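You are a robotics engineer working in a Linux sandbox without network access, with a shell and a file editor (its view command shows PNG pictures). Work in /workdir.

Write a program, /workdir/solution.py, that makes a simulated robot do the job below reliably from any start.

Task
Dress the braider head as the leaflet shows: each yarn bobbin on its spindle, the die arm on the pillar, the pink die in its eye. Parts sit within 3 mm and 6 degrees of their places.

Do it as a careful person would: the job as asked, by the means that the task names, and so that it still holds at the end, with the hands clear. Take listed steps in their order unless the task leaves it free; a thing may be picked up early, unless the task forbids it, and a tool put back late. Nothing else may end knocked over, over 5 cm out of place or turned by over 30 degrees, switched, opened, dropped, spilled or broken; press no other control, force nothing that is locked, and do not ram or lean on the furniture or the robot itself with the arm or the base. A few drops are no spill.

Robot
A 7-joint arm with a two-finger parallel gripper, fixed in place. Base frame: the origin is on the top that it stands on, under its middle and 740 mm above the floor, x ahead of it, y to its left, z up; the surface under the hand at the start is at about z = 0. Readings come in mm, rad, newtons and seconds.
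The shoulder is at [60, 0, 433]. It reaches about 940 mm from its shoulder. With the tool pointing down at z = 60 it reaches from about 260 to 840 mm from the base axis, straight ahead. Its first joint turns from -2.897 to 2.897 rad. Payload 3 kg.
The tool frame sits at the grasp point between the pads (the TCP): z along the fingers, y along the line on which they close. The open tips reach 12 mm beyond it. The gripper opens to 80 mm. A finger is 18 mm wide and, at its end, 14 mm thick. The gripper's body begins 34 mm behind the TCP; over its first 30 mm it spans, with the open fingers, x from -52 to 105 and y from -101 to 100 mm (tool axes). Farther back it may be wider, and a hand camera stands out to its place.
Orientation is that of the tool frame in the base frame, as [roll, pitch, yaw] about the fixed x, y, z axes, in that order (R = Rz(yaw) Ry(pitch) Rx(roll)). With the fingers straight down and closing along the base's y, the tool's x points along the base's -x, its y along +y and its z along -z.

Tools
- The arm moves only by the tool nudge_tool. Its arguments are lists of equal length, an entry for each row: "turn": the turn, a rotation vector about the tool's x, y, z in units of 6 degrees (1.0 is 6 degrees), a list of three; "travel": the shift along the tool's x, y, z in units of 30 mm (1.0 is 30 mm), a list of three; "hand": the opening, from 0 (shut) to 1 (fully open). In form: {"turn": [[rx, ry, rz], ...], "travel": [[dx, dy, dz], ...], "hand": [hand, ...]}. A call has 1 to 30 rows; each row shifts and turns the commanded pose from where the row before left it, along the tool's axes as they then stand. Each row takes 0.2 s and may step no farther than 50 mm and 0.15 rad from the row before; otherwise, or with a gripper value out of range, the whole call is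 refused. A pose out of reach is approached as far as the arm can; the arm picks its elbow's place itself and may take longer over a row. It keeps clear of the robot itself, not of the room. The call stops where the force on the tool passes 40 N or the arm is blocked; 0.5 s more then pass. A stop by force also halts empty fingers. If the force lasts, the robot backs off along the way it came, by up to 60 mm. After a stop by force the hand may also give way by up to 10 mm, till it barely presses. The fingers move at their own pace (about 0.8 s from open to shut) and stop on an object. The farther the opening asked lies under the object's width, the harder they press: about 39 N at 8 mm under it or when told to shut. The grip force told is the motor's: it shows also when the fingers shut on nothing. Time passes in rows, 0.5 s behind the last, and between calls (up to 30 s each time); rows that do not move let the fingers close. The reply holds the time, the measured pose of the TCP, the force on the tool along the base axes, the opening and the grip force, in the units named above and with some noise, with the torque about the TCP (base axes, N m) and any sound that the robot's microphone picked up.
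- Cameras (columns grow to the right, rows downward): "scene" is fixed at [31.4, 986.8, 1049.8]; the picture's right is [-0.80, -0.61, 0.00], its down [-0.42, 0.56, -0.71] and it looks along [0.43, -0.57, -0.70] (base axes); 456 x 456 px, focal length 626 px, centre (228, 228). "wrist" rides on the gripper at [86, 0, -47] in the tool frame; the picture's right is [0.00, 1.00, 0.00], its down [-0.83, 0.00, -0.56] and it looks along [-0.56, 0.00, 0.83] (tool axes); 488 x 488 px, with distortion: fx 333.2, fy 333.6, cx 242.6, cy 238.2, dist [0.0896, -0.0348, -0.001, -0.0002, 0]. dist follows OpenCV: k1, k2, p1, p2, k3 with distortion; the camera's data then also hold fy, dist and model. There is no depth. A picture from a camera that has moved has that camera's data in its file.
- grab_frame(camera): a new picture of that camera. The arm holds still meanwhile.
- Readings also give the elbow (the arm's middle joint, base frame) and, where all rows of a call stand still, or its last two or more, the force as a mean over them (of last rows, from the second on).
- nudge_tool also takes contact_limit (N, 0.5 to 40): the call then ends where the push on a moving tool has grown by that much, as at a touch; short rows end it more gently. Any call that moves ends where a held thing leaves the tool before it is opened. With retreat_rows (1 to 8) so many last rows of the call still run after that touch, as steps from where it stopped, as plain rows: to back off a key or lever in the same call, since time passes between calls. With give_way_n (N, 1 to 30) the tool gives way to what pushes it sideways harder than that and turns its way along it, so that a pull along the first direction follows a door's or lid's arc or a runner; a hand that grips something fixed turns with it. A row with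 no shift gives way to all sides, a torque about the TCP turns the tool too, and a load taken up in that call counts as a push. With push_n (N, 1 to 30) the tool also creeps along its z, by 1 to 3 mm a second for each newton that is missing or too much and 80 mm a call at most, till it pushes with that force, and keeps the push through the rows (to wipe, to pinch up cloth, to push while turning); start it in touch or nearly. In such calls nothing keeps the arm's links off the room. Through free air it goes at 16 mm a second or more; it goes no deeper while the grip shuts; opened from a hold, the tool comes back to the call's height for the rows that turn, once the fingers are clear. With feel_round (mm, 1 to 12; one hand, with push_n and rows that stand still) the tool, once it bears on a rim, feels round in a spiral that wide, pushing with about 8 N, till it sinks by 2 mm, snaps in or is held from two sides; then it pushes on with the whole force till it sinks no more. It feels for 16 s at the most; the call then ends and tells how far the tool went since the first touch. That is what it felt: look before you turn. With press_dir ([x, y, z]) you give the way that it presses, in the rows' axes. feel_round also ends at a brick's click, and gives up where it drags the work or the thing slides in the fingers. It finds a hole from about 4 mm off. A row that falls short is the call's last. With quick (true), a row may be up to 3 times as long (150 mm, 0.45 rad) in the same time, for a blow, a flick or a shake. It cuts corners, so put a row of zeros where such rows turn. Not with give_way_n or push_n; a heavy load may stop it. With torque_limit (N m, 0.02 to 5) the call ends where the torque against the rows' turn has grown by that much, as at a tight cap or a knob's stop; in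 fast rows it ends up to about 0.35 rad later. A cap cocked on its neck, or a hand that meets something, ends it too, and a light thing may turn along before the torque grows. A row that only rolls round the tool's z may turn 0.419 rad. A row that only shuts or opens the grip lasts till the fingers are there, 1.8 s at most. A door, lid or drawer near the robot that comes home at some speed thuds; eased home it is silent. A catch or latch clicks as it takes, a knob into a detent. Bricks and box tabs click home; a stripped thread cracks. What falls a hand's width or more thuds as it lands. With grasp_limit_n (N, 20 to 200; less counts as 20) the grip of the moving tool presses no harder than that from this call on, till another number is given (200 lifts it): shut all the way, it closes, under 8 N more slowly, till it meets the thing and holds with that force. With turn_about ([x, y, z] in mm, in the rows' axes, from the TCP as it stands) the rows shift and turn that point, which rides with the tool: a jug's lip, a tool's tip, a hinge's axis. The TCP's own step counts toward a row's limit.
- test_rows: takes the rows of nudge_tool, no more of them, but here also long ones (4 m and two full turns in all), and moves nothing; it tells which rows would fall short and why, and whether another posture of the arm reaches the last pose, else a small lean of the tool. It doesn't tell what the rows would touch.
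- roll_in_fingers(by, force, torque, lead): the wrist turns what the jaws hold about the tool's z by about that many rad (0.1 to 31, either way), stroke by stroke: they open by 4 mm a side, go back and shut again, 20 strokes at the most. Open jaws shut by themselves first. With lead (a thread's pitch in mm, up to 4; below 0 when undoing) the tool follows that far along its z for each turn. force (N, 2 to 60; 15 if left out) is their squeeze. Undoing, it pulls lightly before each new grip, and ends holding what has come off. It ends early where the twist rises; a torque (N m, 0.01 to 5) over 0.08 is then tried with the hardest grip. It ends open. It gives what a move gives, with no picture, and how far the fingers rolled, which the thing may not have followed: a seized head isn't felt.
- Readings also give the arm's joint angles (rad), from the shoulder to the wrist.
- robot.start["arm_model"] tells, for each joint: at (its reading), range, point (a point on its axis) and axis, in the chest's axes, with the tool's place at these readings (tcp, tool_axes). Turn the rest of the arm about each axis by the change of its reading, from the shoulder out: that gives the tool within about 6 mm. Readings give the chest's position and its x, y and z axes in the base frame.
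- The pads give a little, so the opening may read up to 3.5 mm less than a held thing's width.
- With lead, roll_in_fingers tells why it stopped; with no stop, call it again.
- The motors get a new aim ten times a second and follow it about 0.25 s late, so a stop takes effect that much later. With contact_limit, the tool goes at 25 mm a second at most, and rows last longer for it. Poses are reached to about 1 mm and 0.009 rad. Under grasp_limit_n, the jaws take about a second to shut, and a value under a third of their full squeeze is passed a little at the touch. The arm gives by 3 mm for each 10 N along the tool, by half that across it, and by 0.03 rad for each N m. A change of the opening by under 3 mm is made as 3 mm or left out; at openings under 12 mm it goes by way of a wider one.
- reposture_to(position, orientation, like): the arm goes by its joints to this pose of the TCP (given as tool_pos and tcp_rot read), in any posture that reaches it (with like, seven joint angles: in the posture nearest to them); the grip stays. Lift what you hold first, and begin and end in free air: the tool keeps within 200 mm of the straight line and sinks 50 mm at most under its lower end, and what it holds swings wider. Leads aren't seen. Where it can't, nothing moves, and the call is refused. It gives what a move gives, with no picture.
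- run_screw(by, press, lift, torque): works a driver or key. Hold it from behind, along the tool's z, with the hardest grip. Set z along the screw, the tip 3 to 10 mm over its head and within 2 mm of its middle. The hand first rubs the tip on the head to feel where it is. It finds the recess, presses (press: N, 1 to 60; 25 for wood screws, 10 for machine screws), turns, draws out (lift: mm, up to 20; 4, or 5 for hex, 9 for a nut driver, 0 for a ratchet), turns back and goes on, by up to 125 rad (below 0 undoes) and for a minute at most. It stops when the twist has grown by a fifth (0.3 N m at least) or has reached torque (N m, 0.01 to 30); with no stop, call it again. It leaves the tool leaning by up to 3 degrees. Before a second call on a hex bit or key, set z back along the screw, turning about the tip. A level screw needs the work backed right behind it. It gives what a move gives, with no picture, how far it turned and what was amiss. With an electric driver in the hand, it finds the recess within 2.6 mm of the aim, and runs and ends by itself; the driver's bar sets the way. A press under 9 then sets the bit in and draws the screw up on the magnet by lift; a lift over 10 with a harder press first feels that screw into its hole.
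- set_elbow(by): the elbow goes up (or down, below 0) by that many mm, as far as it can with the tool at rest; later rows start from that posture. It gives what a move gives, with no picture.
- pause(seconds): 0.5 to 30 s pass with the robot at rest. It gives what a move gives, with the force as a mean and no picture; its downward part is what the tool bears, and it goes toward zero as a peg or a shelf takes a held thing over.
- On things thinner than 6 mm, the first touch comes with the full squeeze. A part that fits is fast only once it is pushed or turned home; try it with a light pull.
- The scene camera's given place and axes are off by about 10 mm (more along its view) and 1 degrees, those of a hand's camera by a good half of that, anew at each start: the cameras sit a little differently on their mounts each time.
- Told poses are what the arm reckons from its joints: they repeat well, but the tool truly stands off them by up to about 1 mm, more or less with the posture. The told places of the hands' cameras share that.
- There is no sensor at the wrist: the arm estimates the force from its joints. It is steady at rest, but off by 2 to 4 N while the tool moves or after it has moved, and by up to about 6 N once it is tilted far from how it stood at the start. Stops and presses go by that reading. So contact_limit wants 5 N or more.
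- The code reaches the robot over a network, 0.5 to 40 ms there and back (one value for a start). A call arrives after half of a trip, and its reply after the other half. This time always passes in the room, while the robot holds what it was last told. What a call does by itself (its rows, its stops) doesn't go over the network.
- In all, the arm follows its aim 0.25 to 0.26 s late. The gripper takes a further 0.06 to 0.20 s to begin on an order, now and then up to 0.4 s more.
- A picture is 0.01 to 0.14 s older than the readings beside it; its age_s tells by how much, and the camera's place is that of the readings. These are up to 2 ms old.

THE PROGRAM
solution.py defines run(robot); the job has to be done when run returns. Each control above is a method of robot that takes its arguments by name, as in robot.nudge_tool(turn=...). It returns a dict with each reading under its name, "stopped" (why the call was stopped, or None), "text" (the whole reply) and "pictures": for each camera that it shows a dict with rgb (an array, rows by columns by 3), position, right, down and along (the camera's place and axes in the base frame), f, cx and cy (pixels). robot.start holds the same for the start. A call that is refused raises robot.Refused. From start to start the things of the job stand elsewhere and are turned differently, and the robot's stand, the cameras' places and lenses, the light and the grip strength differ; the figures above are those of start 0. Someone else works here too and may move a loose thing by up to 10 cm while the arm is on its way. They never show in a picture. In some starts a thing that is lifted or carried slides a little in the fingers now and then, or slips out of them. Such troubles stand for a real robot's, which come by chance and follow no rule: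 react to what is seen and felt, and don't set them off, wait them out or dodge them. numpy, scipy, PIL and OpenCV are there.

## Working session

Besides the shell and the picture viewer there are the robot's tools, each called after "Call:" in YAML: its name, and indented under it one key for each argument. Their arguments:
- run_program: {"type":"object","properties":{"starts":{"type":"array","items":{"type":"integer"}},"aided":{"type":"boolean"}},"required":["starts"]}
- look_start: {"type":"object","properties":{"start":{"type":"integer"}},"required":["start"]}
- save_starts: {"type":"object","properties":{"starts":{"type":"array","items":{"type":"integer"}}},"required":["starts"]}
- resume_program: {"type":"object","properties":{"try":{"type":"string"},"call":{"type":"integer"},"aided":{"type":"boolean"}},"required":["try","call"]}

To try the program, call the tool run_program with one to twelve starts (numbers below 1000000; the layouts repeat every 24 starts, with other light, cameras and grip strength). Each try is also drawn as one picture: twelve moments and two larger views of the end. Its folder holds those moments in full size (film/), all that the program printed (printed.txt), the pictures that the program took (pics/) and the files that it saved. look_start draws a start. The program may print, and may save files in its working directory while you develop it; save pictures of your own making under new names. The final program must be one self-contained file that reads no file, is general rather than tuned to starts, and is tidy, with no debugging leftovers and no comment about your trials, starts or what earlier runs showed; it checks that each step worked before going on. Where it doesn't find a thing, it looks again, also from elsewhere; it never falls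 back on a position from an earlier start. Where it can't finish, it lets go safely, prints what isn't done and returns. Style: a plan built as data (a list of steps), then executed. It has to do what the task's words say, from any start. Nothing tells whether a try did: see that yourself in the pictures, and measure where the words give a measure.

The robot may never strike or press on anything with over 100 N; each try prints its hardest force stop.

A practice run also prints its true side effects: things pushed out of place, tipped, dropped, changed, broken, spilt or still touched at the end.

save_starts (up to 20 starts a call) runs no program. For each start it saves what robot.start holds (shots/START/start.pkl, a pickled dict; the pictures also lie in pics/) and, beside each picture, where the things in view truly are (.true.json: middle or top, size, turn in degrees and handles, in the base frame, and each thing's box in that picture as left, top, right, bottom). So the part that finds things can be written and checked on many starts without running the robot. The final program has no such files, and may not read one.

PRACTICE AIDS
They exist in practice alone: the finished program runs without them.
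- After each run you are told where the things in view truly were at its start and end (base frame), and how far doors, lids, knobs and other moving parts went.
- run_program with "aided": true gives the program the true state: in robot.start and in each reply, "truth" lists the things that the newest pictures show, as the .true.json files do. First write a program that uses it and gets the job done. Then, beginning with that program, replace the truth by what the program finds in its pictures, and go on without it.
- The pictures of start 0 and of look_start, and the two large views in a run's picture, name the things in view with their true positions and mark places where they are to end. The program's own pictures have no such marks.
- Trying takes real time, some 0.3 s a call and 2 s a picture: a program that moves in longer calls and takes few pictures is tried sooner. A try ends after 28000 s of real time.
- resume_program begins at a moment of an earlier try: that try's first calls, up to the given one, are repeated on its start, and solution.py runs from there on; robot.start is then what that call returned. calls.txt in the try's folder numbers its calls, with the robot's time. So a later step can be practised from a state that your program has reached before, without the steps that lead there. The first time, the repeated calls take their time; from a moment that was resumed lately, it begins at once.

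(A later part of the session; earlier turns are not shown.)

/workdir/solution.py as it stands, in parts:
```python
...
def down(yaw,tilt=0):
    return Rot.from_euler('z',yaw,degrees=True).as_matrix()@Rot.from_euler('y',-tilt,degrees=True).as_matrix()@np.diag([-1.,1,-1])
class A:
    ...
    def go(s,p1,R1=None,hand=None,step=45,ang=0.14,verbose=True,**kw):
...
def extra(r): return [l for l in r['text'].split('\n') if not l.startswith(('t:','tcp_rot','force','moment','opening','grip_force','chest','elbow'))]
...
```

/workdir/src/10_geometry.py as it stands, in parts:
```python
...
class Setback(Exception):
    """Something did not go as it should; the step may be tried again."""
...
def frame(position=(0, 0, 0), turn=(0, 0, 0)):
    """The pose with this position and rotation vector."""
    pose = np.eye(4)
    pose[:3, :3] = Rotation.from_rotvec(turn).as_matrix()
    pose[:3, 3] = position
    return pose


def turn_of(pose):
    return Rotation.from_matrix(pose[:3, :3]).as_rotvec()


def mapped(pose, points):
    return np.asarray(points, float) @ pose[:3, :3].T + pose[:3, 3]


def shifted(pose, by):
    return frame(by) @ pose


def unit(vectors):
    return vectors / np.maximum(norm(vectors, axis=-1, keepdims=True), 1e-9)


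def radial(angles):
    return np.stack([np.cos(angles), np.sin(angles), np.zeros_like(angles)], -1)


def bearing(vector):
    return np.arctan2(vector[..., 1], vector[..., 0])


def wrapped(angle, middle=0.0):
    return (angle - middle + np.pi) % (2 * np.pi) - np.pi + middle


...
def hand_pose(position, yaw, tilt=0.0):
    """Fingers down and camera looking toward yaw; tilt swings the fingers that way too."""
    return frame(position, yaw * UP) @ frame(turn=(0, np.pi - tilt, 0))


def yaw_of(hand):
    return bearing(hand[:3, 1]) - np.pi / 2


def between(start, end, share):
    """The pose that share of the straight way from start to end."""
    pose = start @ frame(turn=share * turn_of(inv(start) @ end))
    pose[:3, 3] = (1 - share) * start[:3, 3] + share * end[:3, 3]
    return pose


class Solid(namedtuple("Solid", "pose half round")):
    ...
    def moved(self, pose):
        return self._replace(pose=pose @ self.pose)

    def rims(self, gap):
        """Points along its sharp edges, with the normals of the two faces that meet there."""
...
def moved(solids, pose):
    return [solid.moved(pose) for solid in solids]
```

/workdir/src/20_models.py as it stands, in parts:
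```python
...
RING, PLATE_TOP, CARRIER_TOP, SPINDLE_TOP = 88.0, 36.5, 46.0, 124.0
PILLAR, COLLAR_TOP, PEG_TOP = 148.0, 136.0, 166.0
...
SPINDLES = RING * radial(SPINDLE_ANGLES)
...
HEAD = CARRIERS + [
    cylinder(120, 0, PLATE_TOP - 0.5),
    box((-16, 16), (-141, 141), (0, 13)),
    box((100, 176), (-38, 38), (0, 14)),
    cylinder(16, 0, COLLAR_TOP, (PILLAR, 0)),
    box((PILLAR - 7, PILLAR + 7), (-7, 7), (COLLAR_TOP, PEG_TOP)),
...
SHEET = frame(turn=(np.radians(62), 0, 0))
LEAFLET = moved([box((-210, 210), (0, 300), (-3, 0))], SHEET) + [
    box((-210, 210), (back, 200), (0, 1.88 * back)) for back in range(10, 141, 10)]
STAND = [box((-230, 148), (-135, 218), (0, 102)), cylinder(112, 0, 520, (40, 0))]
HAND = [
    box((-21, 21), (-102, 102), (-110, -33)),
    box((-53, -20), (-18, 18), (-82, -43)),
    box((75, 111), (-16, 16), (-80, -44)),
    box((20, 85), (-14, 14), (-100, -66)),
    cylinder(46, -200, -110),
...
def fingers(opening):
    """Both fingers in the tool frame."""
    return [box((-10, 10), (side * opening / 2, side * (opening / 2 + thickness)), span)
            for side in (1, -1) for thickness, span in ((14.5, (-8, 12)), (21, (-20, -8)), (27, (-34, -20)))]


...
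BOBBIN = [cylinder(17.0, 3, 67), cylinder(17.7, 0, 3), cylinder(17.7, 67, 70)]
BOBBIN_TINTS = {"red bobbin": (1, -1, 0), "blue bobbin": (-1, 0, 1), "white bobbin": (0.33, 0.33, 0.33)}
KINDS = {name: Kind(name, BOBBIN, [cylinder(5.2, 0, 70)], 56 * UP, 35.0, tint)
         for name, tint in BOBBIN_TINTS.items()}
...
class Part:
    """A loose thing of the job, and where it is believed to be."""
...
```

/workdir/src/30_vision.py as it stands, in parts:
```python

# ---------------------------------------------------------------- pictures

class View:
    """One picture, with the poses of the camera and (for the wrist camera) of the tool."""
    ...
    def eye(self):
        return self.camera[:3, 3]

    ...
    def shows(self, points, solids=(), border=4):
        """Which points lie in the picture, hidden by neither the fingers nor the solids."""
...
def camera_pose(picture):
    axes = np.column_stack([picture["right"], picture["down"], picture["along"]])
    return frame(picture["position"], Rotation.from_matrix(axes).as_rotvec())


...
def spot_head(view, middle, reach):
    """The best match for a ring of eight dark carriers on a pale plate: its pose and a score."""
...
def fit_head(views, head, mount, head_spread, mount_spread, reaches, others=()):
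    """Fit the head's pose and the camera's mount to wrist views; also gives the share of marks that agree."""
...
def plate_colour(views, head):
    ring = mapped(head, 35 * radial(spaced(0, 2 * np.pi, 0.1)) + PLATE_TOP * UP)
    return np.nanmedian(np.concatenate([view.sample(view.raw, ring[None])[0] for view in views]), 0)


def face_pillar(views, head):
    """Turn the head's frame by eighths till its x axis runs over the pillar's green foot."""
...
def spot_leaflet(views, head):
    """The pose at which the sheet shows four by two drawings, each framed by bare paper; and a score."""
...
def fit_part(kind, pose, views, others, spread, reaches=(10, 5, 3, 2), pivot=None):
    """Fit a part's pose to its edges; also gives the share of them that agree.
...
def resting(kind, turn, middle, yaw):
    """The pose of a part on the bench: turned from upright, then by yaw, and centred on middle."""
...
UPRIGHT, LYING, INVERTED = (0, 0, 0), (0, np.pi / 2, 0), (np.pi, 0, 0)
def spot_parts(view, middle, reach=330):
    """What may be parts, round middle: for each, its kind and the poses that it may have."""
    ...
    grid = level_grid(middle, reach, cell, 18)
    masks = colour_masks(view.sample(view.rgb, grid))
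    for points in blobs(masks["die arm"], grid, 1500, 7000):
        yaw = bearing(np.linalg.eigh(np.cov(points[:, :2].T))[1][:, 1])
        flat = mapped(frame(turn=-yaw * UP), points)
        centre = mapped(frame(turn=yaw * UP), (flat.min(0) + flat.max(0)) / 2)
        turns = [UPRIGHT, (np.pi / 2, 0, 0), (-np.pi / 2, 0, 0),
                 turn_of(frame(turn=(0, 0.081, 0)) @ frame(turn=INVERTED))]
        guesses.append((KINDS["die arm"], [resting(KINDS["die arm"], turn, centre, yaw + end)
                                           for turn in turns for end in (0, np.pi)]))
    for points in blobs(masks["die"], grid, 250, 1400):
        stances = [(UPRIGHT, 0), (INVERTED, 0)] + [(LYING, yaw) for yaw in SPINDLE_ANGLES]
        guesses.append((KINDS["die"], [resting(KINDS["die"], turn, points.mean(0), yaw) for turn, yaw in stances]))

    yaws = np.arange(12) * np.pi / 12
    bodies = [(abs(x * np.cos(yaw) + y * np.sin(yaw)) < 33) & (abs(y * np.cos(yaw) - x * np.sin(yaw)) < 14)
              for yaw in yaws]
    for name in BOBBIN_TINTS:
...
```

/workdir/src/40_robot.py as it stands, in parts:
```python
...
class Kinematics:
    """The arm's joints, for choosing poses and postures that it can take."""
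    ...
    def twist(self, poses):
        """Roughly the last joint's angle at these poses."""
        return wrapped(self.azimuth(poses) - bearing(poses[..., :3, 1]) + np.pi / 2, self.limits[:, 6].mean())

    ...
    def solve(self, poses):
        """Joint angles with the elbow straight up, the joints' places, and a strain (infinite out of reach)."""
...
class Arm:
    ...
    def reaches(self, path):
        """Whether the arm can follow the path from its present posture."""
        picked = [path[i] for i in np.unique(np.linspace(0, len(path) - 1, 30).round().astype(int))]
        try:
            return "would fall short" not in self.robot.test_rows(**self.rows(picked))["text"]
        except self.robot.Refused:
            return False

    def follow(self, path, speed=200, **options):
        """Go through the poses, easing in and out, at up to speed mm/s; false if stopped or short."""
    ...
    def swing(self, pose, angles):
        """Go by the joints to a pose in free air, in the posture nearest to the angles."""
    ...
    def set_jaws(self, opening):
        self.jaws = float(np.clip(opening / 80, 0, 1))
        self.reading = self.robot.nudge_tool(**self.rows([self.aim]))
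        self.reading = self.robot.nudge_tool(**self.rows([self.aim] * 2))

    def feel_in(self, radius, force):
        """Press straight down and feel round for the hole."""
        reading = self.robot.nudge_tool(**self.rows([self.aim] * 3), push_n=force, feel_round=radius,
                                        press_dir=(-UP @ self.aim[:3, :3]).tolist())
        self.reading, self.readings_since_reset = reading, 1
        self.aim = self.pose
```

```bash
cd /workdir && python3 - <<'E'
import re
s=open('src/20_models.py').read()
a=s.index('LEAFLET = '); b=s.index('STAND = ')
s=s[:a]+'LEAFLET = [box((-216, 216), (back - 14, 200), (0, 1.88 * back + 4)) for back in range(10, 141, 10)]\n\n'+s[b:]
open('src/20_models.py','w').write(s)
s=open('src/30_vision.py').read()
s=s.replace('''        guesses.append((KINDS["die arm"], [resting(KINDS["die arm"], turn, centre, yaw + end)
                                           for turn in turns for end in (0, np.pi)]))''','''        if 170 < np.ptp(flat[:, 0]) < 205:
            guesses.append((KINDS["die arm"], [resting(KINDS["die arm"], turn, centre, yaw + end)
                                               for turn in turns for end in (0, np.pi)]))''')
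open('src/30_vision.py','w').write(s)
E
cat > src/50_planning.py <<'E'


# ---------------------------------------------------------------- planning

HAND_SKIN = np.vstack([solid.skin(7) for solid in HAND])
LIMB_SKIN = 62 * unit(np.array(list(product((-1, 0, 1), (-1, 0, 1), (-1, 0)))))
YAWS = np.arange(24) * np.pi / 12
TILTS = np.radians([0, 10, -10, 20, -20, 30, -30, 40, -40, 47, -47])
PLAY = 11.0  # between each open finger and the part

Move = namedtuple("Move", "cost stance grasp goal")


def hand_skin(*openings):
    return np.vstack([HAND_SKIN] + [finger.skin(5) for opening in openings for finger in fingers(opening)])


def spread_over(poses, points):
    poses = np.array(poses)
    return points @ poses[:, :3, :3].transpose(0, 2, 1) + poses[:, None, :3, 3]


class Relief:
    """How high things stand over each spot of the bench, widened by several margins."""

    CELL, CORNER, SHAPE, MARGINS = 2.0, np.array([-450.0, -1100.0]), (820, 1100), (4, 8, 12, 20)

    def __init__(self, solids):
        heights = np.zeros(self.SHAPE, np.float32)
        for points in sorted((solid.rims(8)[0] for solid in solids), key=lambda points: points[:, 2].max()):
            outline = cv2.convexHull(np.int32(16 * (points[:, 1::-1] - self.CORNER[::-1]) / self.CELL))
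            cv2.fillConvexPoly(heights, outline, float(points[:, 2].max()), shift=4)
        self.levels = [cv2.dilate(heights, cv2.getStructuringElement(cv2.MORPH_ELLIPSE, (margin + 1,) * 2))
                       for margin in self.MARGINS]

    def under(self, points, level=-1):
        cells = np.rint((points[..., :2] - self.CORNER) / self.CELL).astype(int)
        return self.levels[level][np.clip(cells[..., 0], 0, self.SHAPE[0] - 1),
                                  np.clip(cells[..., 1], 0, self.SHAPE[1] - 1)]

    def crowding(self, points):
        """For each set of points, a cost of how near they come to things; infinite if too near."""
        cleared = sum((points[..., 2] > self.under(points, level) + 1).all(-1) for level in range(len(self.levels)))
        return np.array([np.inf, 2.0, 0.8, 0.3, 0.0])[cleared]


def grasps(part):
    """Ways to take a part, each as the part's pose (a bobbin has two ends) and the tool's."""
    kind, found = part.kind, []
    is_arm, standing = kind.name == "die arm", abs(part.pose[2, 2]) > 0.97
    stances = [part.pose]
    if kind.name in BOBBIN_TINTS and not standing:
        stances.append(part.pose @ frame(70 * UP, INVERTED))
    for stance in stances:
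        if standing and not is_arm:
            yaws = YAWS
        else:
            yaws = bearing(stance[:3, 0 if is_arm else 2]) + np.array([0, np.pi])
        point = mapped(stance, kind.grip)
        for yaw, tilt in product(yaws, TILTS):
            lowest = 12 * np.cos(tilt) + 10 * abs(np.sin(tilt)) + 1.6
            found.append((stance, hand_pose((*point[:2], max(point[2], lowest)), yaw, tilt)))
    return found


def slant(poses):
    return np.arccos(np.clip(-np.array(poses)[..., 2, 2], -1, 1))


class Planner:
    """Chooses grasps and routes that the arm can reach and that keep clear of the solids."""

    def __init__(self, kinematics, solids, head):
        self.kinematics, self.relief, self.head = kinematics, Relief(solids), head

    def costs(self, poses, skin):
        """How awkward each tool pose is; infinite where it can't be taken."""
        poses = np.array(poses)
        _, joints, costs = self.kinematics.solve(poses)
        for i in np.flatnonzero(np.isfinite(costs)):
            elbow, wrist, flange = joints[i, 3], joints[i, 5], joints[i, 6]
            limbs = np.vstack([np.linspace(wrist, (elbow + wrist) / 2, 5), np.linspace(wrist, flange, 3)])
            costs[i] += self.relief.crowding(np.vstack([mapped(poses[i], skin), *(limbs[:, None] + LIMB_SKIN)]))
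        return costs

    def moves(self, part, goals):
        """Grasps with which the part can be taken and also set at one of the goals, best first."""
        width = part.kind.width
        skin = hand_skin(width, width + 2 * PLAY)
        stances, tools = zip(*grasps(part))
        pick_costs = self.costs(tools, skin) + 2 * slant(tools)
        found, known = [], {}
        for i in np.argsort(pick_costs)[:80]:
            if not np.isfinite(pick_costs[i]):
                break
            hold = inv(tools[i]) @ stances[i]
            alike = tuple(np.round(hold[:3, 0 if part.kind.name == "die arm" else 2:].ravel(), 2) + 0.0)
            if alike not in known:
                releases = np.array(goals) @ inv(hold)
                known[alike] = releases, self.costs(releases, skin) + 2 * slant(releases)
            releases, place_costs = known[alike]
            twists = self.kinematics.twist(releases) - self.kinematics.twist(tools[i])
            costs = pick_costs[i] + place_costs + 0.25 * abs(twists)
            found += [Move(costs[j], stances[i], tools[i], releases[j] @ hold)
                      for j in np.argsort(costs)[:2] if np.isfinite(costs[j])]
        return sorted(found, key=lambda move: move.cost)

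    def way_round(self, start, end):
        """Corners of a short way over the bench that keeps off the head, where a fallen part would be lost."""
        ring = mapped(self.head, 160 * radial(np.radians(np.arange(30, 331, 15))))
        ways = [np.array([start, end])] + [
            np.vstack([start, ring[np.linspace(i, j, abs(j - i) + 1).round().astype(int)], end])
            for i, j in product(range(len(ring)), repeat=2)]

        def cost(way):
            spots = np.linspace(way[:-1], way[1:], 16)
            risk = 1 + 4 * (norm(spots[..., :2] - self.head[:2, 3], axis=-1) < 145)
            risk = risk + 6 * (self.relief.under(spots) > SPINDLE_TOP + 5)
            return risk.mean(0) @ norm(np.diff(way[:, :2], axis=0), axis=1)

        return min(ways, key=cost)

    def route(self, start, end, skin, floor=0.0, way=None):
        """Tool poses from start to end: up, across no higher than things (and the floor) ask, and down."""
        way = np.array([start[:3, 3], end[:3, 3]]) if way is None else way
        marks = np.r_[0, np.cumsum(norm(np.diff(way[:, :2], axis=0), axis=1) + 1e-6)]
        twists = self.kinematics.twist(np.array([start, end]))
        shares = np.linspace(0, 1, 4 + int(marks[-1] / 12 + abs(twists[1] - twists[0]) / 0.1))
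        spots = np.column_stack([np.interp(shares * marks[-1], marks, way[:, axis]) for axis in (0, 1)])
        yaws = np.unwrap(bearing(spots - self.kinematics.points[0, :2])) - np.interp(shares, (0, 1), twists)
        leans = [frame(turn=-yaw_of(pose) * UP) @ frame(turn=turn_of(pose)) for pose in (start, end)]
        poses = [frame((*spot, 0), yaw * UP) @ between(*leans, share) for spot, yaw, share in zip(spots, yaws, shares)]
        points = spread_over(poses, skin)
        needed = (np.maximum(self.relief.under(points), floor) + 12 - points[..., 2]).max(1)
        needed = ndimage.maximum_filter1d(needed, 3)
        heights = np.minimum(np.maximum.accumulate(needed), np.maximum.accumulate(needed[::-1])[::-1])
        heights = np.maximum(heights, np.linspace(start[2, 3], min(start[2, 3], end[2, 3]), len(poses)))
        return [shifted(pose, height * UP) for pose, height in zip(poses, heights)] + [end]
E
cat > src/60_job.py <<'E'


# ---------------------------------------------------------------- the job

CRUISE = 335.0  # the TCP's height for swinging over everything on the bench
ON_BENCH = (5, 5, 0.3, 0.004, 0.004, 0.15)
IN_HAND = (3, 0.5, 3, 0.01, 0.08, 0.015)

# Looks at the head for calibration: yaw from the head's azimuth, tilt (degrees), sideways aim and height.
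HIGH_LOOKS = [(0, -25, 130, CRUISE), (0, -25, -130, CRUISE), (-100, 0, 0, CRUISE), (100, -30, 0, CRUISE),
              (170, 0, 110, CRUISE), (170, -30, -110, CRUISE)]
LOW_LOOKS = [(170, 0, 0, 200), (80, 0, 0, 200), (0, 0, 0, 200), (-90, 0, 0, 200)]
# Spots of the bench, in the head's frame, at which the search for parts looks.
SEARCH = [(-90, -330), (110, -330), (-90, -60), (-90, 170), (-60, 400)]
CLOSER_SEARCH = list(product((-150, 20, 190), (-480, -330, -180))) + [(-170, 0), (0, 0)] + list(
    product((-150, 20), (180, 330, 480)))


def sure(kind, quality):
    """Whether a fit is good enough to believe; white yarn hardly stands out from the bench."""
    return quality > (0.42 if kind.name == "white bobbin" else 0.6)


class Job:
    """What the robot knows of the bench, and the things that it can do there."""

    def __init__(self, robot):
        self.robot, self.arm, self.kinematics = robot, Arm(robot), Kinematics(robot.start)
        self.mount = inv(self.arm.pose) @ camera_pose(robot.start["pictures"]["wrist"])
        self.grey = (128, 128, 128)
        self.head = self.leaflet = self.held = None
        self.parts = []

    def solids(self, without=None):
        found = STAND + [solid for part in self.parts if part is not without for solid in part.solids]
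        for solids, pose in ((HEAD, self.head), (LEAFLET, self.leaflet)):
            if pose is not None:
                found += moved(solids, pose)
        return found

    def planner(self, without=None):
        return Planner(self.kinematics, self.solids(without), self.head)

    def loose(self, name):
        return [part for part in self.parts if part.kind.name == name and not part.place]

    # ---- looking

    def picture(self):
        picture = self.robot.grab_frame(camera="wrist")["pictures"]["wrist"]
        return View(picture, self.arm.pose @ self.mount, self.arm.pose, self.arm.opening, self.grey)

    def rise(self):
        """Go up to cruising height, and toward the middle of the arm's reach if need be."""
        start = self.arm.aim
        if start[2, 3] > CRUISE - 5:
            return
        out = radial(self.kinematics.azimuth(start))
        reach = (start[:3, 3] - self.kinematics.points[0]) @ out
        point = start[:3, 3] + (np.clip(reach, 380, 680) - reach) * out
        end = shifted(start, (*(point - start[:3, 3])[:2], CRUISE - start[2, 3]))
        low = shifted(start, min(90, CRUISE - start[2, 3]) * UP)
        route = self.planner(self.held).route(low, end, hand_skin(self.arm.opening))
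        self.arm.follow(route)
        if self.arm.aim[2, 3] < CRUISE - 25:
            raise Setback("the hand could not be raised")

    def look_at(self, target, yaw=None, tilt=np.radians(-25), height=CRUISE):
        """A wrist picture of the target, from as near to that yaw, tilt and height as the arm can get."""
        self.rise()
        if self.arm.jaws < 1:
            self.arm.set_jaws(80)
        yaw = self.kinematics.azimuth(frame(target)) if yaw is None else yaw
        turns = np.array(list(product(wrapped(YAWS), np.radians([-34, -25, -12, 0, 12]))))
        poses = []
        for turn, lean in turns:
            camera = hand_pose(height * UP, yaw + turn, lean) @ self.mount
            ray = camera[:3, :3] @ [0, -0.12, 1]
            hit = camera[:3, 3] + ray * (target[2] - camera[2, 3]) / ray[2]
            poses.append(hand_pose((*(target - hit)[:2], height), yaw + turn, lean))
        above = [shifted(pose, (CRUISE - height) * UP) for pose in poses]
        angles, _, strain = self.kinematics.solve(above)
        costs = self.planner().costs(poses, hand_skin(80)) + strain + abs(turns[:, 0]) + 3 * abs(turns[:, 1] - tilt)
        for i in np.argsort(costs)[:8]:
            if np.isfinite(costs[i]) and self.arm.swing(above[i], angles[i]):
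                if height < CRUISE:
                    self.arm.go([poses[i]])
                return self.picture()
        raise Setback("the camera could not be brought to look at a spot")

    def renewed(self, view):
        """The view with the latest calibration."""
        view.camera, view.rgb = view.tool @ self.mount, view.raw / np.float32(self.grey)
        return view

    def find_head(self):
        """A first wrist view of the head; the scene camera tells where to begin."""
        scene = self.robot.start["pictures"]["scene"]
        guess, _ = spot_head(View(scene, camera_pose(scene)), (350, 0), 750)
        for target in [guess[:3, 3], *(470 * radial(np.radians([0, 35, -35, 70, -70])))]:
            view = self.look_at(target + PLATE_TOP * UP)
            head, score = spot_head(view, target, 260)
            if score > 5.5:
                self.head = head
                return view
        raise Setback("the braider head was not found")

    def head_views(self, looks):
        azimuth, views = self.kinematics.azimuth(self.head), []
        for yaw, tilt, aside, height in looks:
            yaw = azimuth + np.radians(yaw)
            target = self.head[:3, 3] + aside * radial(yaw + np.pi / 2) + PLATE_TOP * UP
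            views.append(self.look_at(target, yaw, np.radians(tilt), height))
        return views

    def calibrate(self, views, reaches):
        self.grey = plate_colour(views, self.head)
        views = [self.renewed(view) for view in views]
        level = shifted(self.head, -self.head[2, 3] * UP)
        head, mount, quality = fit_head(views, level, self.mount, (15, 15, 1, 0.1), (8, 8, 8, 0.02, 0.02, 0.02), reaches)
        if quality < 0.5:
            raise Setback("the head's pictures do not agree with each other")
        self.head, self.mount = head, mount

    def take_stock(self):
        """Find the head, calibrate the wrist camera on it, and find the leaflet and the parts."""
        self.head = self.leaflet = None
        views = [self.find_head()] + self.head_views(HIGH_LOOKS)
        self.calibrate(views, (14, 10, 6, 4, 3, 2))
        self.head, lead = face_pillar(views, self.head)
        if lead < 0.1:
            raise Setback("the pillar was not found")
        sheet = [self.look_at(mapped(self.head, (200, aside, 110)), bearing(self.head[:3, 0]), 0.0)
                 for aside in (170, 300)]
        leaflet, score = spot_leaflet(sheet, self.head)
        if score < 1.0:
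            raise Setback("the leaflet was not found")
        self.leaflet = leaflet
        views += self.head_views(LOW_LOOKS)
        self.calibrate(views, (5, 3, 2, 2))
        for view in views[:3]:
            self.notice(self.renewed(view))
        for spot in SEARCH:
            self.notice(self.look_at(mapped(self.head, (*spot, 35))))

    def notice(self, view):
        """Bring the list of loose parts up to date with a view."""
        for part in [part for part in self.parts if not part.place]:
            others = self.solids(part)
            ends = np.vstack([solid.rims(12)[0] for solid in part.solids])
            if view.shows(ends, others).mean() > 0.8 and (part.middle - view.eye)[2] < -0.65 * norm(part.middle - view.eye):
                part.pose, quality = fit_part(part.kind, part.pose, [view], others, ON_BENCH)
                if not sure(part.kind, quality + 0.08):
                    self.parts.remove(part)
        ahead = view.camera[:3, 2]
        for kind, poses in spot_parts(view, view.eye - ahead * view.eye[2] / ahead[2]):
            others, middle = self.solids(), Part(kind, poses[0]).middle
            along, across, _ = mapped(inv(self.head), middle)
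            top = middle + (35 * UP if kind.name in BOBBIN_TINTS and poses[0][2, 2] > 0.9 else 0)
            if -270 < along < 400 and abs(across) < 600 and view.shows(top[None], others, 12)[0]:
                fits = [fit_part(kind, pose, [view], others, ON_BENCH) for pose in poses]
                pose, quality = max(fits, key=lambda fit: fit[1] + 0.08 * (fit[0][2, 2] > 0.9))
                found = Part(kind, pose)
                if sure(kind, quality) and all(norm(found.middle - part.middle) > 22 for part in self.parts):
                    self.parts.append(found)

    def search(self, name):
        """Look over the bench, and then again more closely, till a loose part of that name is known."""
        for spot, height in [(spot, CRUISE) for spot in SEARCH] + [(spot, 210) for spot in CLOSER_SEARCH]:
            if self.loose(name):
                return
            try:
                self.notice(self.look_at(mapped(self.head, (*spot, 20)), height=height))
            except Setback:
                continue
        if not self.loose(name):
            raise Setback(f"no {name} was found")

    # ---- places

    def seat_of(self, place):
        """The pose of a part that sits at a place, and how deep it goes on there."""
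        if place == "pillar":
            return self.head @ frame((PILLAR, 0, COLLAR_TOP), np.pi * UP), PEG_TOP - COLLAR_TOP
        if place == "eye":
            return self.occupant("pillar").pose @ frame((PILLAR, 0, -2)), 14.0
        return self.head @ frame(SPINDLES[int(place[-1]) - 1] + CARRIER_TOP * UP), SPINDLE_TOP - CARRIER_TOP

    def occupant(self, place):
        return next((part for part in self.parts if part.place == place), None)

    def choose(self, step):
        """The loose part that goes to the step's place if all of its kind take the shortest ways."""
        parts = self.loose(step.part)
        places = [step.place] + [other.place for other in PLAN if other.part == step.part
                                 and other != step and not self.occupant(other.place)]
        count = min(len(parts), len(places))
        seats = [self.seat_of(place)[0][:3, 3] for place in places[:count]]
        return min(permutations(parts, count),
                   key=lambda order: sum(norm(part.middle - seat) for part, seat in zip(order, seats)))[0]

    # ---- handling

    def floor(self, part):
        """How high to stay over the bench: someone may have moved a bobbin into the way."""
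        standing = any(other.kind.name in BOBBIN_TINTS and not other.place for other in self.parts if other is not part)
        return 70.0 if standing else 0.0

    def carrying_route(self, planner, part, start, hold, end):
        skin = np.vstack([hand_skin(part.kind.width)] + [solid.skin(6) for solid in moved(part.kind.solids, hold)])
        return planner.route(start, end, skin, self.floor(part), planner.way_round(start[:3, 3], end[:3, 3]))

    def pick(self, part, moves, depth):
        """Take the part by the first of the moves that the arm can go through with; gives that move and the hold."""
        planner, opening = self.planner(part), part.kind.width + 2 * PLAY
        for move in moves[:12]:
            hold = inv(move.grasp) @ move.stance
            release = move.goal @ inv(hold)
            approach = self.planner().route(self.arm.aim, shifted(move.grasp, 60 * UP), hand_skin(opening), 70)
            carry = self.carrying_route(planner, part, move.grasp, hold, shifted(release, (depth + 14) * UP))
            if self.arm.reaches([*approach[::3], move.grasp, *carry[::3], release]):
                break
        else:
            raise Setback(f"the {part.kind.name} cannot be reached")
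        self.arm.jaws = opening / 80
        self.arm.go(approach)
        part.pose, quality = fit_part(part.kind, move.stance, [self.picture()], self.solids(part), ON_BENCH,
                                      (20, 10, 5, 3, 2))
        if not sure(part.kind, quality) or norm((part.pose - move.stance)[:3, 3]) > 9:
            self.parts.remove(part)
            raise Setback(f"the {part.kind.name} is no longer where it was")
        grasp = part.pose @ inv(hold)
        self.arm.go([shifted(grasp, 50 * UP), grasp], 25, contact_limit=10)
        seen = inv(self.arm.pose) @ part.pose
        self.held = part
        self.arm.set_jaws(0)
        self.check_hold()
        return move, shifted(hold, (seen - hold)[:3, 3] * [1, 0, 1])

    def check_hold(self):
        if not -4.5 < self.arm.opening - self.held.kind.width < 3:
            raise Setback(f"the {self.held.kind.name} is not in the fingers")

    def measure_hold(self, hold):
        """The held part's pose in the tool frame, as the camera sees it now."""
        self.check_hold()
        view, kind = self.picture(), self.held.kind
        pose, quality = fit_part(kind, view.tool @ hold, [view], [], IN_HAND, (16, 8, 4, 3), view.tool)
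        return inv(view.tool) @ pose if sure(kind, quality) else hold

    def lower(self, release, heights):
        """Go straight down to a touch, by legs of (height over release, speed); gives the height that is left."""
        for height, speed in heights:
            if not self.arm.follow([shifted(release, height * UP)], speed, contact_limit=8):
                break
        self.check_hold()
        return self.arm.pose[2, 3] - release[2, 3]

    def put(self, hold, goal, depth):
        """Carry the held part over the goal, and lower it there by depth onto its seat."""
        part = self.held
        hover = shifted(goal @ inv(hold), (depth + 14) * UP)
        self.arm.go(self.carrying_route(self.planner(part), part, self.arm.aim, hold, hover), 90)
        for attempt in range(3):
            hold = self.measure_hold(hold)
            release = goal @ inv(hold)
            self.arm.go([shifted(release, (depth + 8) * UP)], 40)
            left = self.lower(release, [(max(depth - 8, 5), 10), (5, 25), (-3, 10)])
            if attempt and left > max(depth / 2, 4):
                self.arm.feel_in(5, 8)
                left = self.arm.pose[2, 3] - release[2, 3]
            if left < max(depth / 2, 4):
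                break
            self.arm.go([shifted(self.arm.aim, 14 * UP)], 40)
        else:
            raise Setback(f"the {part.kind.name} does not go on")
        self.arm.set_jaws(part.kind.width + 2 * PLAY)
        self.held, part.pose = None, goal
        self.arm.go([shifted(self.arm.aim, 60 * UP)], 80)

    def seated(self, part, place, view):
        """Whether the view shows the part at its place; its pose is brought up to date."""
        seat, _ = self.seat_of(place)
        others = [solid for solid in self.solids(part)]
        part.pose, quality = fit_part(part.kind, part.pose, [view], others, (0.7, 0.7, 3, 0.02, 0.02, 0.05))
        return sure(part.kind, quality) and norm((part.pose - seat)[:3, 3]) < 3

    def do(self, step):
        """One go at a step of the plan."""
        self.search(step.part)
        self.notice(self.look_at(self.choose(step).middle))
        if not self.loose(step.part):
            raise Setback(f"the {step.part} is no longer where it was")
        part = self.choose(step)
        seat, depth = self.seat_of(step.place)
        goals = [seat] if step.place == "pillar" else [seat @ frame(turn=yaw * UP) for yaw in YAWS]
        move, hold = self.pick(part, self.planner(part).moves(part, goals), depth)
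        self.put(hold, move.goal, depth)
        if not self.seated(part, step.place, self.picture()):
            print("not seen seated", step)
        part.place = step.place

    def recover(self):
        """After a setback, get the hand free and empty, and see what has become of things."""
        where = self.arm.pose[:3, 3] * [1, 1, 0]
        if self.held:
            self.parts.remove(self.held)
            self.held = None
            self.arm.set_jaws(self.arm.opening + 2 * PLAY)
        self.notice(self.look_at(where))


def run(robot):
    job = Job(robot)
    job.take_stock()
    for step in PLAN:
        for _ in range(3):
            try:
                job.do(step)
                break
            except Setback as setback:
                print(step, setback)
                job.recover()
    job.rise()
E
cat > dev/harness.py <<'E'


# ======== development harness (not part of the final program)
import pickle as _pk, time as _tm, traceback as _tb
np.set_printoptions(precision=1, suppress=True, linewidth=200)
_LOG = open('log.txt', 'w'); _FR = []; _ST = {}
def log(*a): print(*a, file=_LOG, flush=True)
def _near(p):
    T = [t for t in _ST.get('truth') or [] if 'centre' in t and t['name'] in ('yarn bobbin', 'die arm', 'braiding die')]
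    return min(T, key=lambda t: norm(np.array(t['centre']) - p)) if T else None
def _centre(kind, pose): return mapped(pose, {'die arm': (74.5, 0, 12), 'die': (0, 0, 14)}.get(kind.name, (0, 0, 35)))
def _cmp(kind, pose):
    c = _centre(kind, pose); t = _near(c)
    return f"{kind.name} {c} tilt {np.degrees(np.arccos(np.clip(pose[2,2],-1,1))):.1f}" + (f" yaw {np.degrees(bearing(pose[:3,0])):.1f}" if kind.name == 'die arm' else '') + (f" ERR {c - t['centre']} truetilt {t['tilt']} trueyaw {t['yaw']}" if t else '')
class _Proxy:
    def __init__(s, r): s._r = r; s.start = r.start; s.Refused = r.Refused; s.n = 0
    def __getattr__(s, k):
        def f(**kw):
            s.n += 1
            try: r = getattr(s._r, k)(**kw)
            except s.Refused as e: log('   ', s.n, k, 'REFUSED', e); raise
            if k == 'grab_frame': _ST['pic'] = r['pictures'][kw['camera']]; _ST['truth'] = r.get('truth'); return r
            if k == 'test_rows':
                if 'every row' not in r['text']: log('   ', s.n, k, r['text'][:200])
                return r
            ex = {a: b for a, b in kw.items() if a not in ('turn', 'travel', 'hand', 'position', 'orientation', 'like', 'press_dir')}
            note = [l for l in r['text'].split('\n') if any(w in l for w in ('reach', 'went', 'sound', 'thud', 'click'))]
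            log('   ', s.n, k[:5], len(kw.get('hand', [])), ex or '', f"t={r['t']:.0f}", np.array(r['tool_pos']), 'F', np.array(r['force']), 'o', r['opening'], r['grip_force'], 'q', np.array(r['joint angles']), r['stopped'] or '', note or '')
            return r
        return f
def _wrap(cls, name, after=None, before=None):
    f = getattr(cls, name) if cls else globals()[name]
    def g(*a, **k):
        if before: before(*a, **k)
        try: r = f(*a, **k)
        except Setback as e: log('SETBACK in', name, e); raise
        if after: after(r, *a, **k)
        return r
    if cls: setattr(cls, name, g)
    else: globals()[name] = g
def _pic(v, j):
    v.index = len(_FR); log('  picture', v.index)
    _FR.append(dict(pic=_ST['pic'], tool=v.tool, opening=j.arm.opening, truth=_ST['truth'], mount=j.mount, grey=j.grey, head=j.head, leaflet=j.leaflet,
                    parts=[(p.kind.name, p.pose, p.place) for p in j.parts], held=j.held and j.held.kind.name))
def _fit(r, kind, pose, views, others, spread, *a, **k):
    if _ST.get('quiet'): return
    _FR[views[-1].index].setdefault('fits', []).append((kind.name, pose, r[0], r[1]))
    log('  fit', f'q={r[1]:.2f}', 'moved', _centre(kind, r[0]) - _centre(kind, pose), _cmp(kind, r[0]))
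def _noticed(r, j, v):
    _ST['quiet'] = False; log('  noticed', [f'{p.kind.name[:5]}{p.middle.round().astype(int).tolist()}' for p in j.parts if not p.place])
_wrap(Job, 'picture', _pic); _wrap(None, 'fit_part', _fit)
_wrap(Job, 'notice', _noticed, lambda *a: _ST.update(quiet=True))
_wrap(None, 'fit_head', lambda r, *a, **k: log('head', r[0][:3, 3], f'{np.degrees(bearing(r[0][:3, 0])):.2f}', 'mount', r[1][:3, 3], turn_of(r[1]) * 1000, f'q={r[2]:.2f}'))
_wrap(None, 'spot_head', lambda r, *a: log('spot_head', r[0][:2, 3], f'{r[1]:.1f}'))
_wrap(None, 'face_pillar', lambda r, *a: log('pillar lead', f'{r[1]:.2f}'))
_wrap(None, 'spot_leaflet', lambda r, v, h: log('leaflet', mapped(r[0], (0, 96.5, 0)), f'{np.degrees(bearing(r[0][:3, 0])):.0f} score {r[1]:.2f}', mapped(inv(h), r[0][:3, 3]), [(t['centre'], t['yaw']) for t in _ST['truth'] or [] if 'leaf' in t['name'] and 'centre' in t]))
_wrap(Job, 'do', None, lambda j, s: log('STEP', s))
_wrap(Planner, 'moves', lambda r, *a: log('  moves', len(r), [f'{m.cost:.1f}/{np.degrees(slant(m.grasp)):.0f}' for m in r[:3]]))
_wrap(Job, 'recover', None, lambda j: log('RECOVER'))
#EXTRA
_run = run
def run(robot):
    t = _tm.process_time(); p = _Proxy(robot)
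    try: _run(p)
    except Exception: log(_tb.format_exc()); print('CRASH', _tb.format_exc()[-300:])
    finally:
        _pk.dump(_FR, open('frames.pkl', 'wb')); log('cpu', _tm.process_time() - t, 'calls', p.n)
E
cat > dev/build.sh <<'E'
#!/bin/bash
# build.sh [final | extra.py]
cd /workdir
if [ "$1" = final ]; then cat src/*.py > solution.py; else
cat src/*.py > solution.py
python3 - "$1" <<'P'
import sys
h=open('dev/harness.py').read()
if sys.argv[1]: h=h.replace('#EXTRA',open(sys.argv[1]).read())
open('solution.py','a').write(h)
P
fi
python3 -m py_compile solution.py && wc -l solution.py
E
chmod +x dev/build.sh; dev/build.sh
```

```text
1260 solution.py
```

Call:
run_program:
  starts: [4]
  aided: true

```text
start 4: the program ran to its end; ended at 478 s after 275 calls; force stops 0; side effects: none; picture: runs/009_start4/film.png
truly, at the start (base frame, mm): yarn bobbin middle [710.0, 113.0, 35.0], turned 43.0 degrees; yarn bobbin middle [624.0, 308.0, 35.0], turned 157.0 degrees; yarn bobbin middle [231.0, 277.0, 35.0], turned 60.0 degrees; yarn bobbin middle [805.0, 114.0, 35.0], turned 54.0 degrees; yarn bobbin middle [291.0, 124.0, 35.0], turned -149.0 degrees; yarn bobbin middle [675.0, 238.0, 35.0], turned -124.0 degrees; yarn bobbin middle [804.0, 190.0, 35.0], turned 112.0 degrees; yarn bobbin middle [447.0, 322.0, 35.0], turned -22.0 degrees; die arm middle [340.0, 10.0, 12.0], turned -79.0 degrees; braiding die middle [359.0, 152.0, 14.0], turned -161.0 degrees; braider leaflet middle [709.0, -111.0, 133.0], turned -164.0 degrees
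truly, at the end (base frame, mm): yarn bobbin middle [592.0, 195.0, 81.0], turned 60.0 degrees; yarn bobbin middle [544.0, 244.0, 81.0], turned 101.0 degrees; yarn bobbin middle [477.0, 243.0, 81.0], turned 30.0 degrees; yarn bobbin middle [592.0, 128.0, 81.0], turned -23.0 degrees; yarn bobbin middle [429.0, 129.0, 81.0], turned -163.0 degrees; yarn bobbin middle [476.0, 80.0, 81.0], turned -135.0 degrees; yarn bobbin middle [544.0, 81.0, 81.0], turned -156.0 degrees; yarn bobbin middle [429.0, 195.0, 81.0], turned 80.0 degrees; die arm middle [340.0, 10.0, 12.0], turned -79.0 degrees; braiding die middle [359.0, 152.0, 14.0], turned -161.0 degrees; braider leaflet middle [709.0, -111.0, 133.0], turned -164.0 degrees
not seen seated Step(part='red bobbin', place='spindle 2')
not seen seated Step(part='blue bobbin', place='spindle 4')
Step(part='white bobbin', place='spindle 3') the white bobbin is no longer where it was
Step(part='die arm', place='pillar') the die arm cannot be reached
Step(part='die arm', place='pillar') the die arm cannot be reached
Step(part='die arm', place='pillar') the die arm cannot be reached
CRASH seat_of(place)[0][:3, 3] for place in places[:count]]
             ~~~~~~~~~~~~^^^^^^^
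  File "solution.py", line 1055, in seat_of
    return self.occupant("pillar").pose @ frame((PILLAR, 0, -2)), 14.0
           ^^^^^^^^^^^^^^^^^^^^^^^^^^^^
AttributeError: 'NoneType' object has no attribute 'pose'
```

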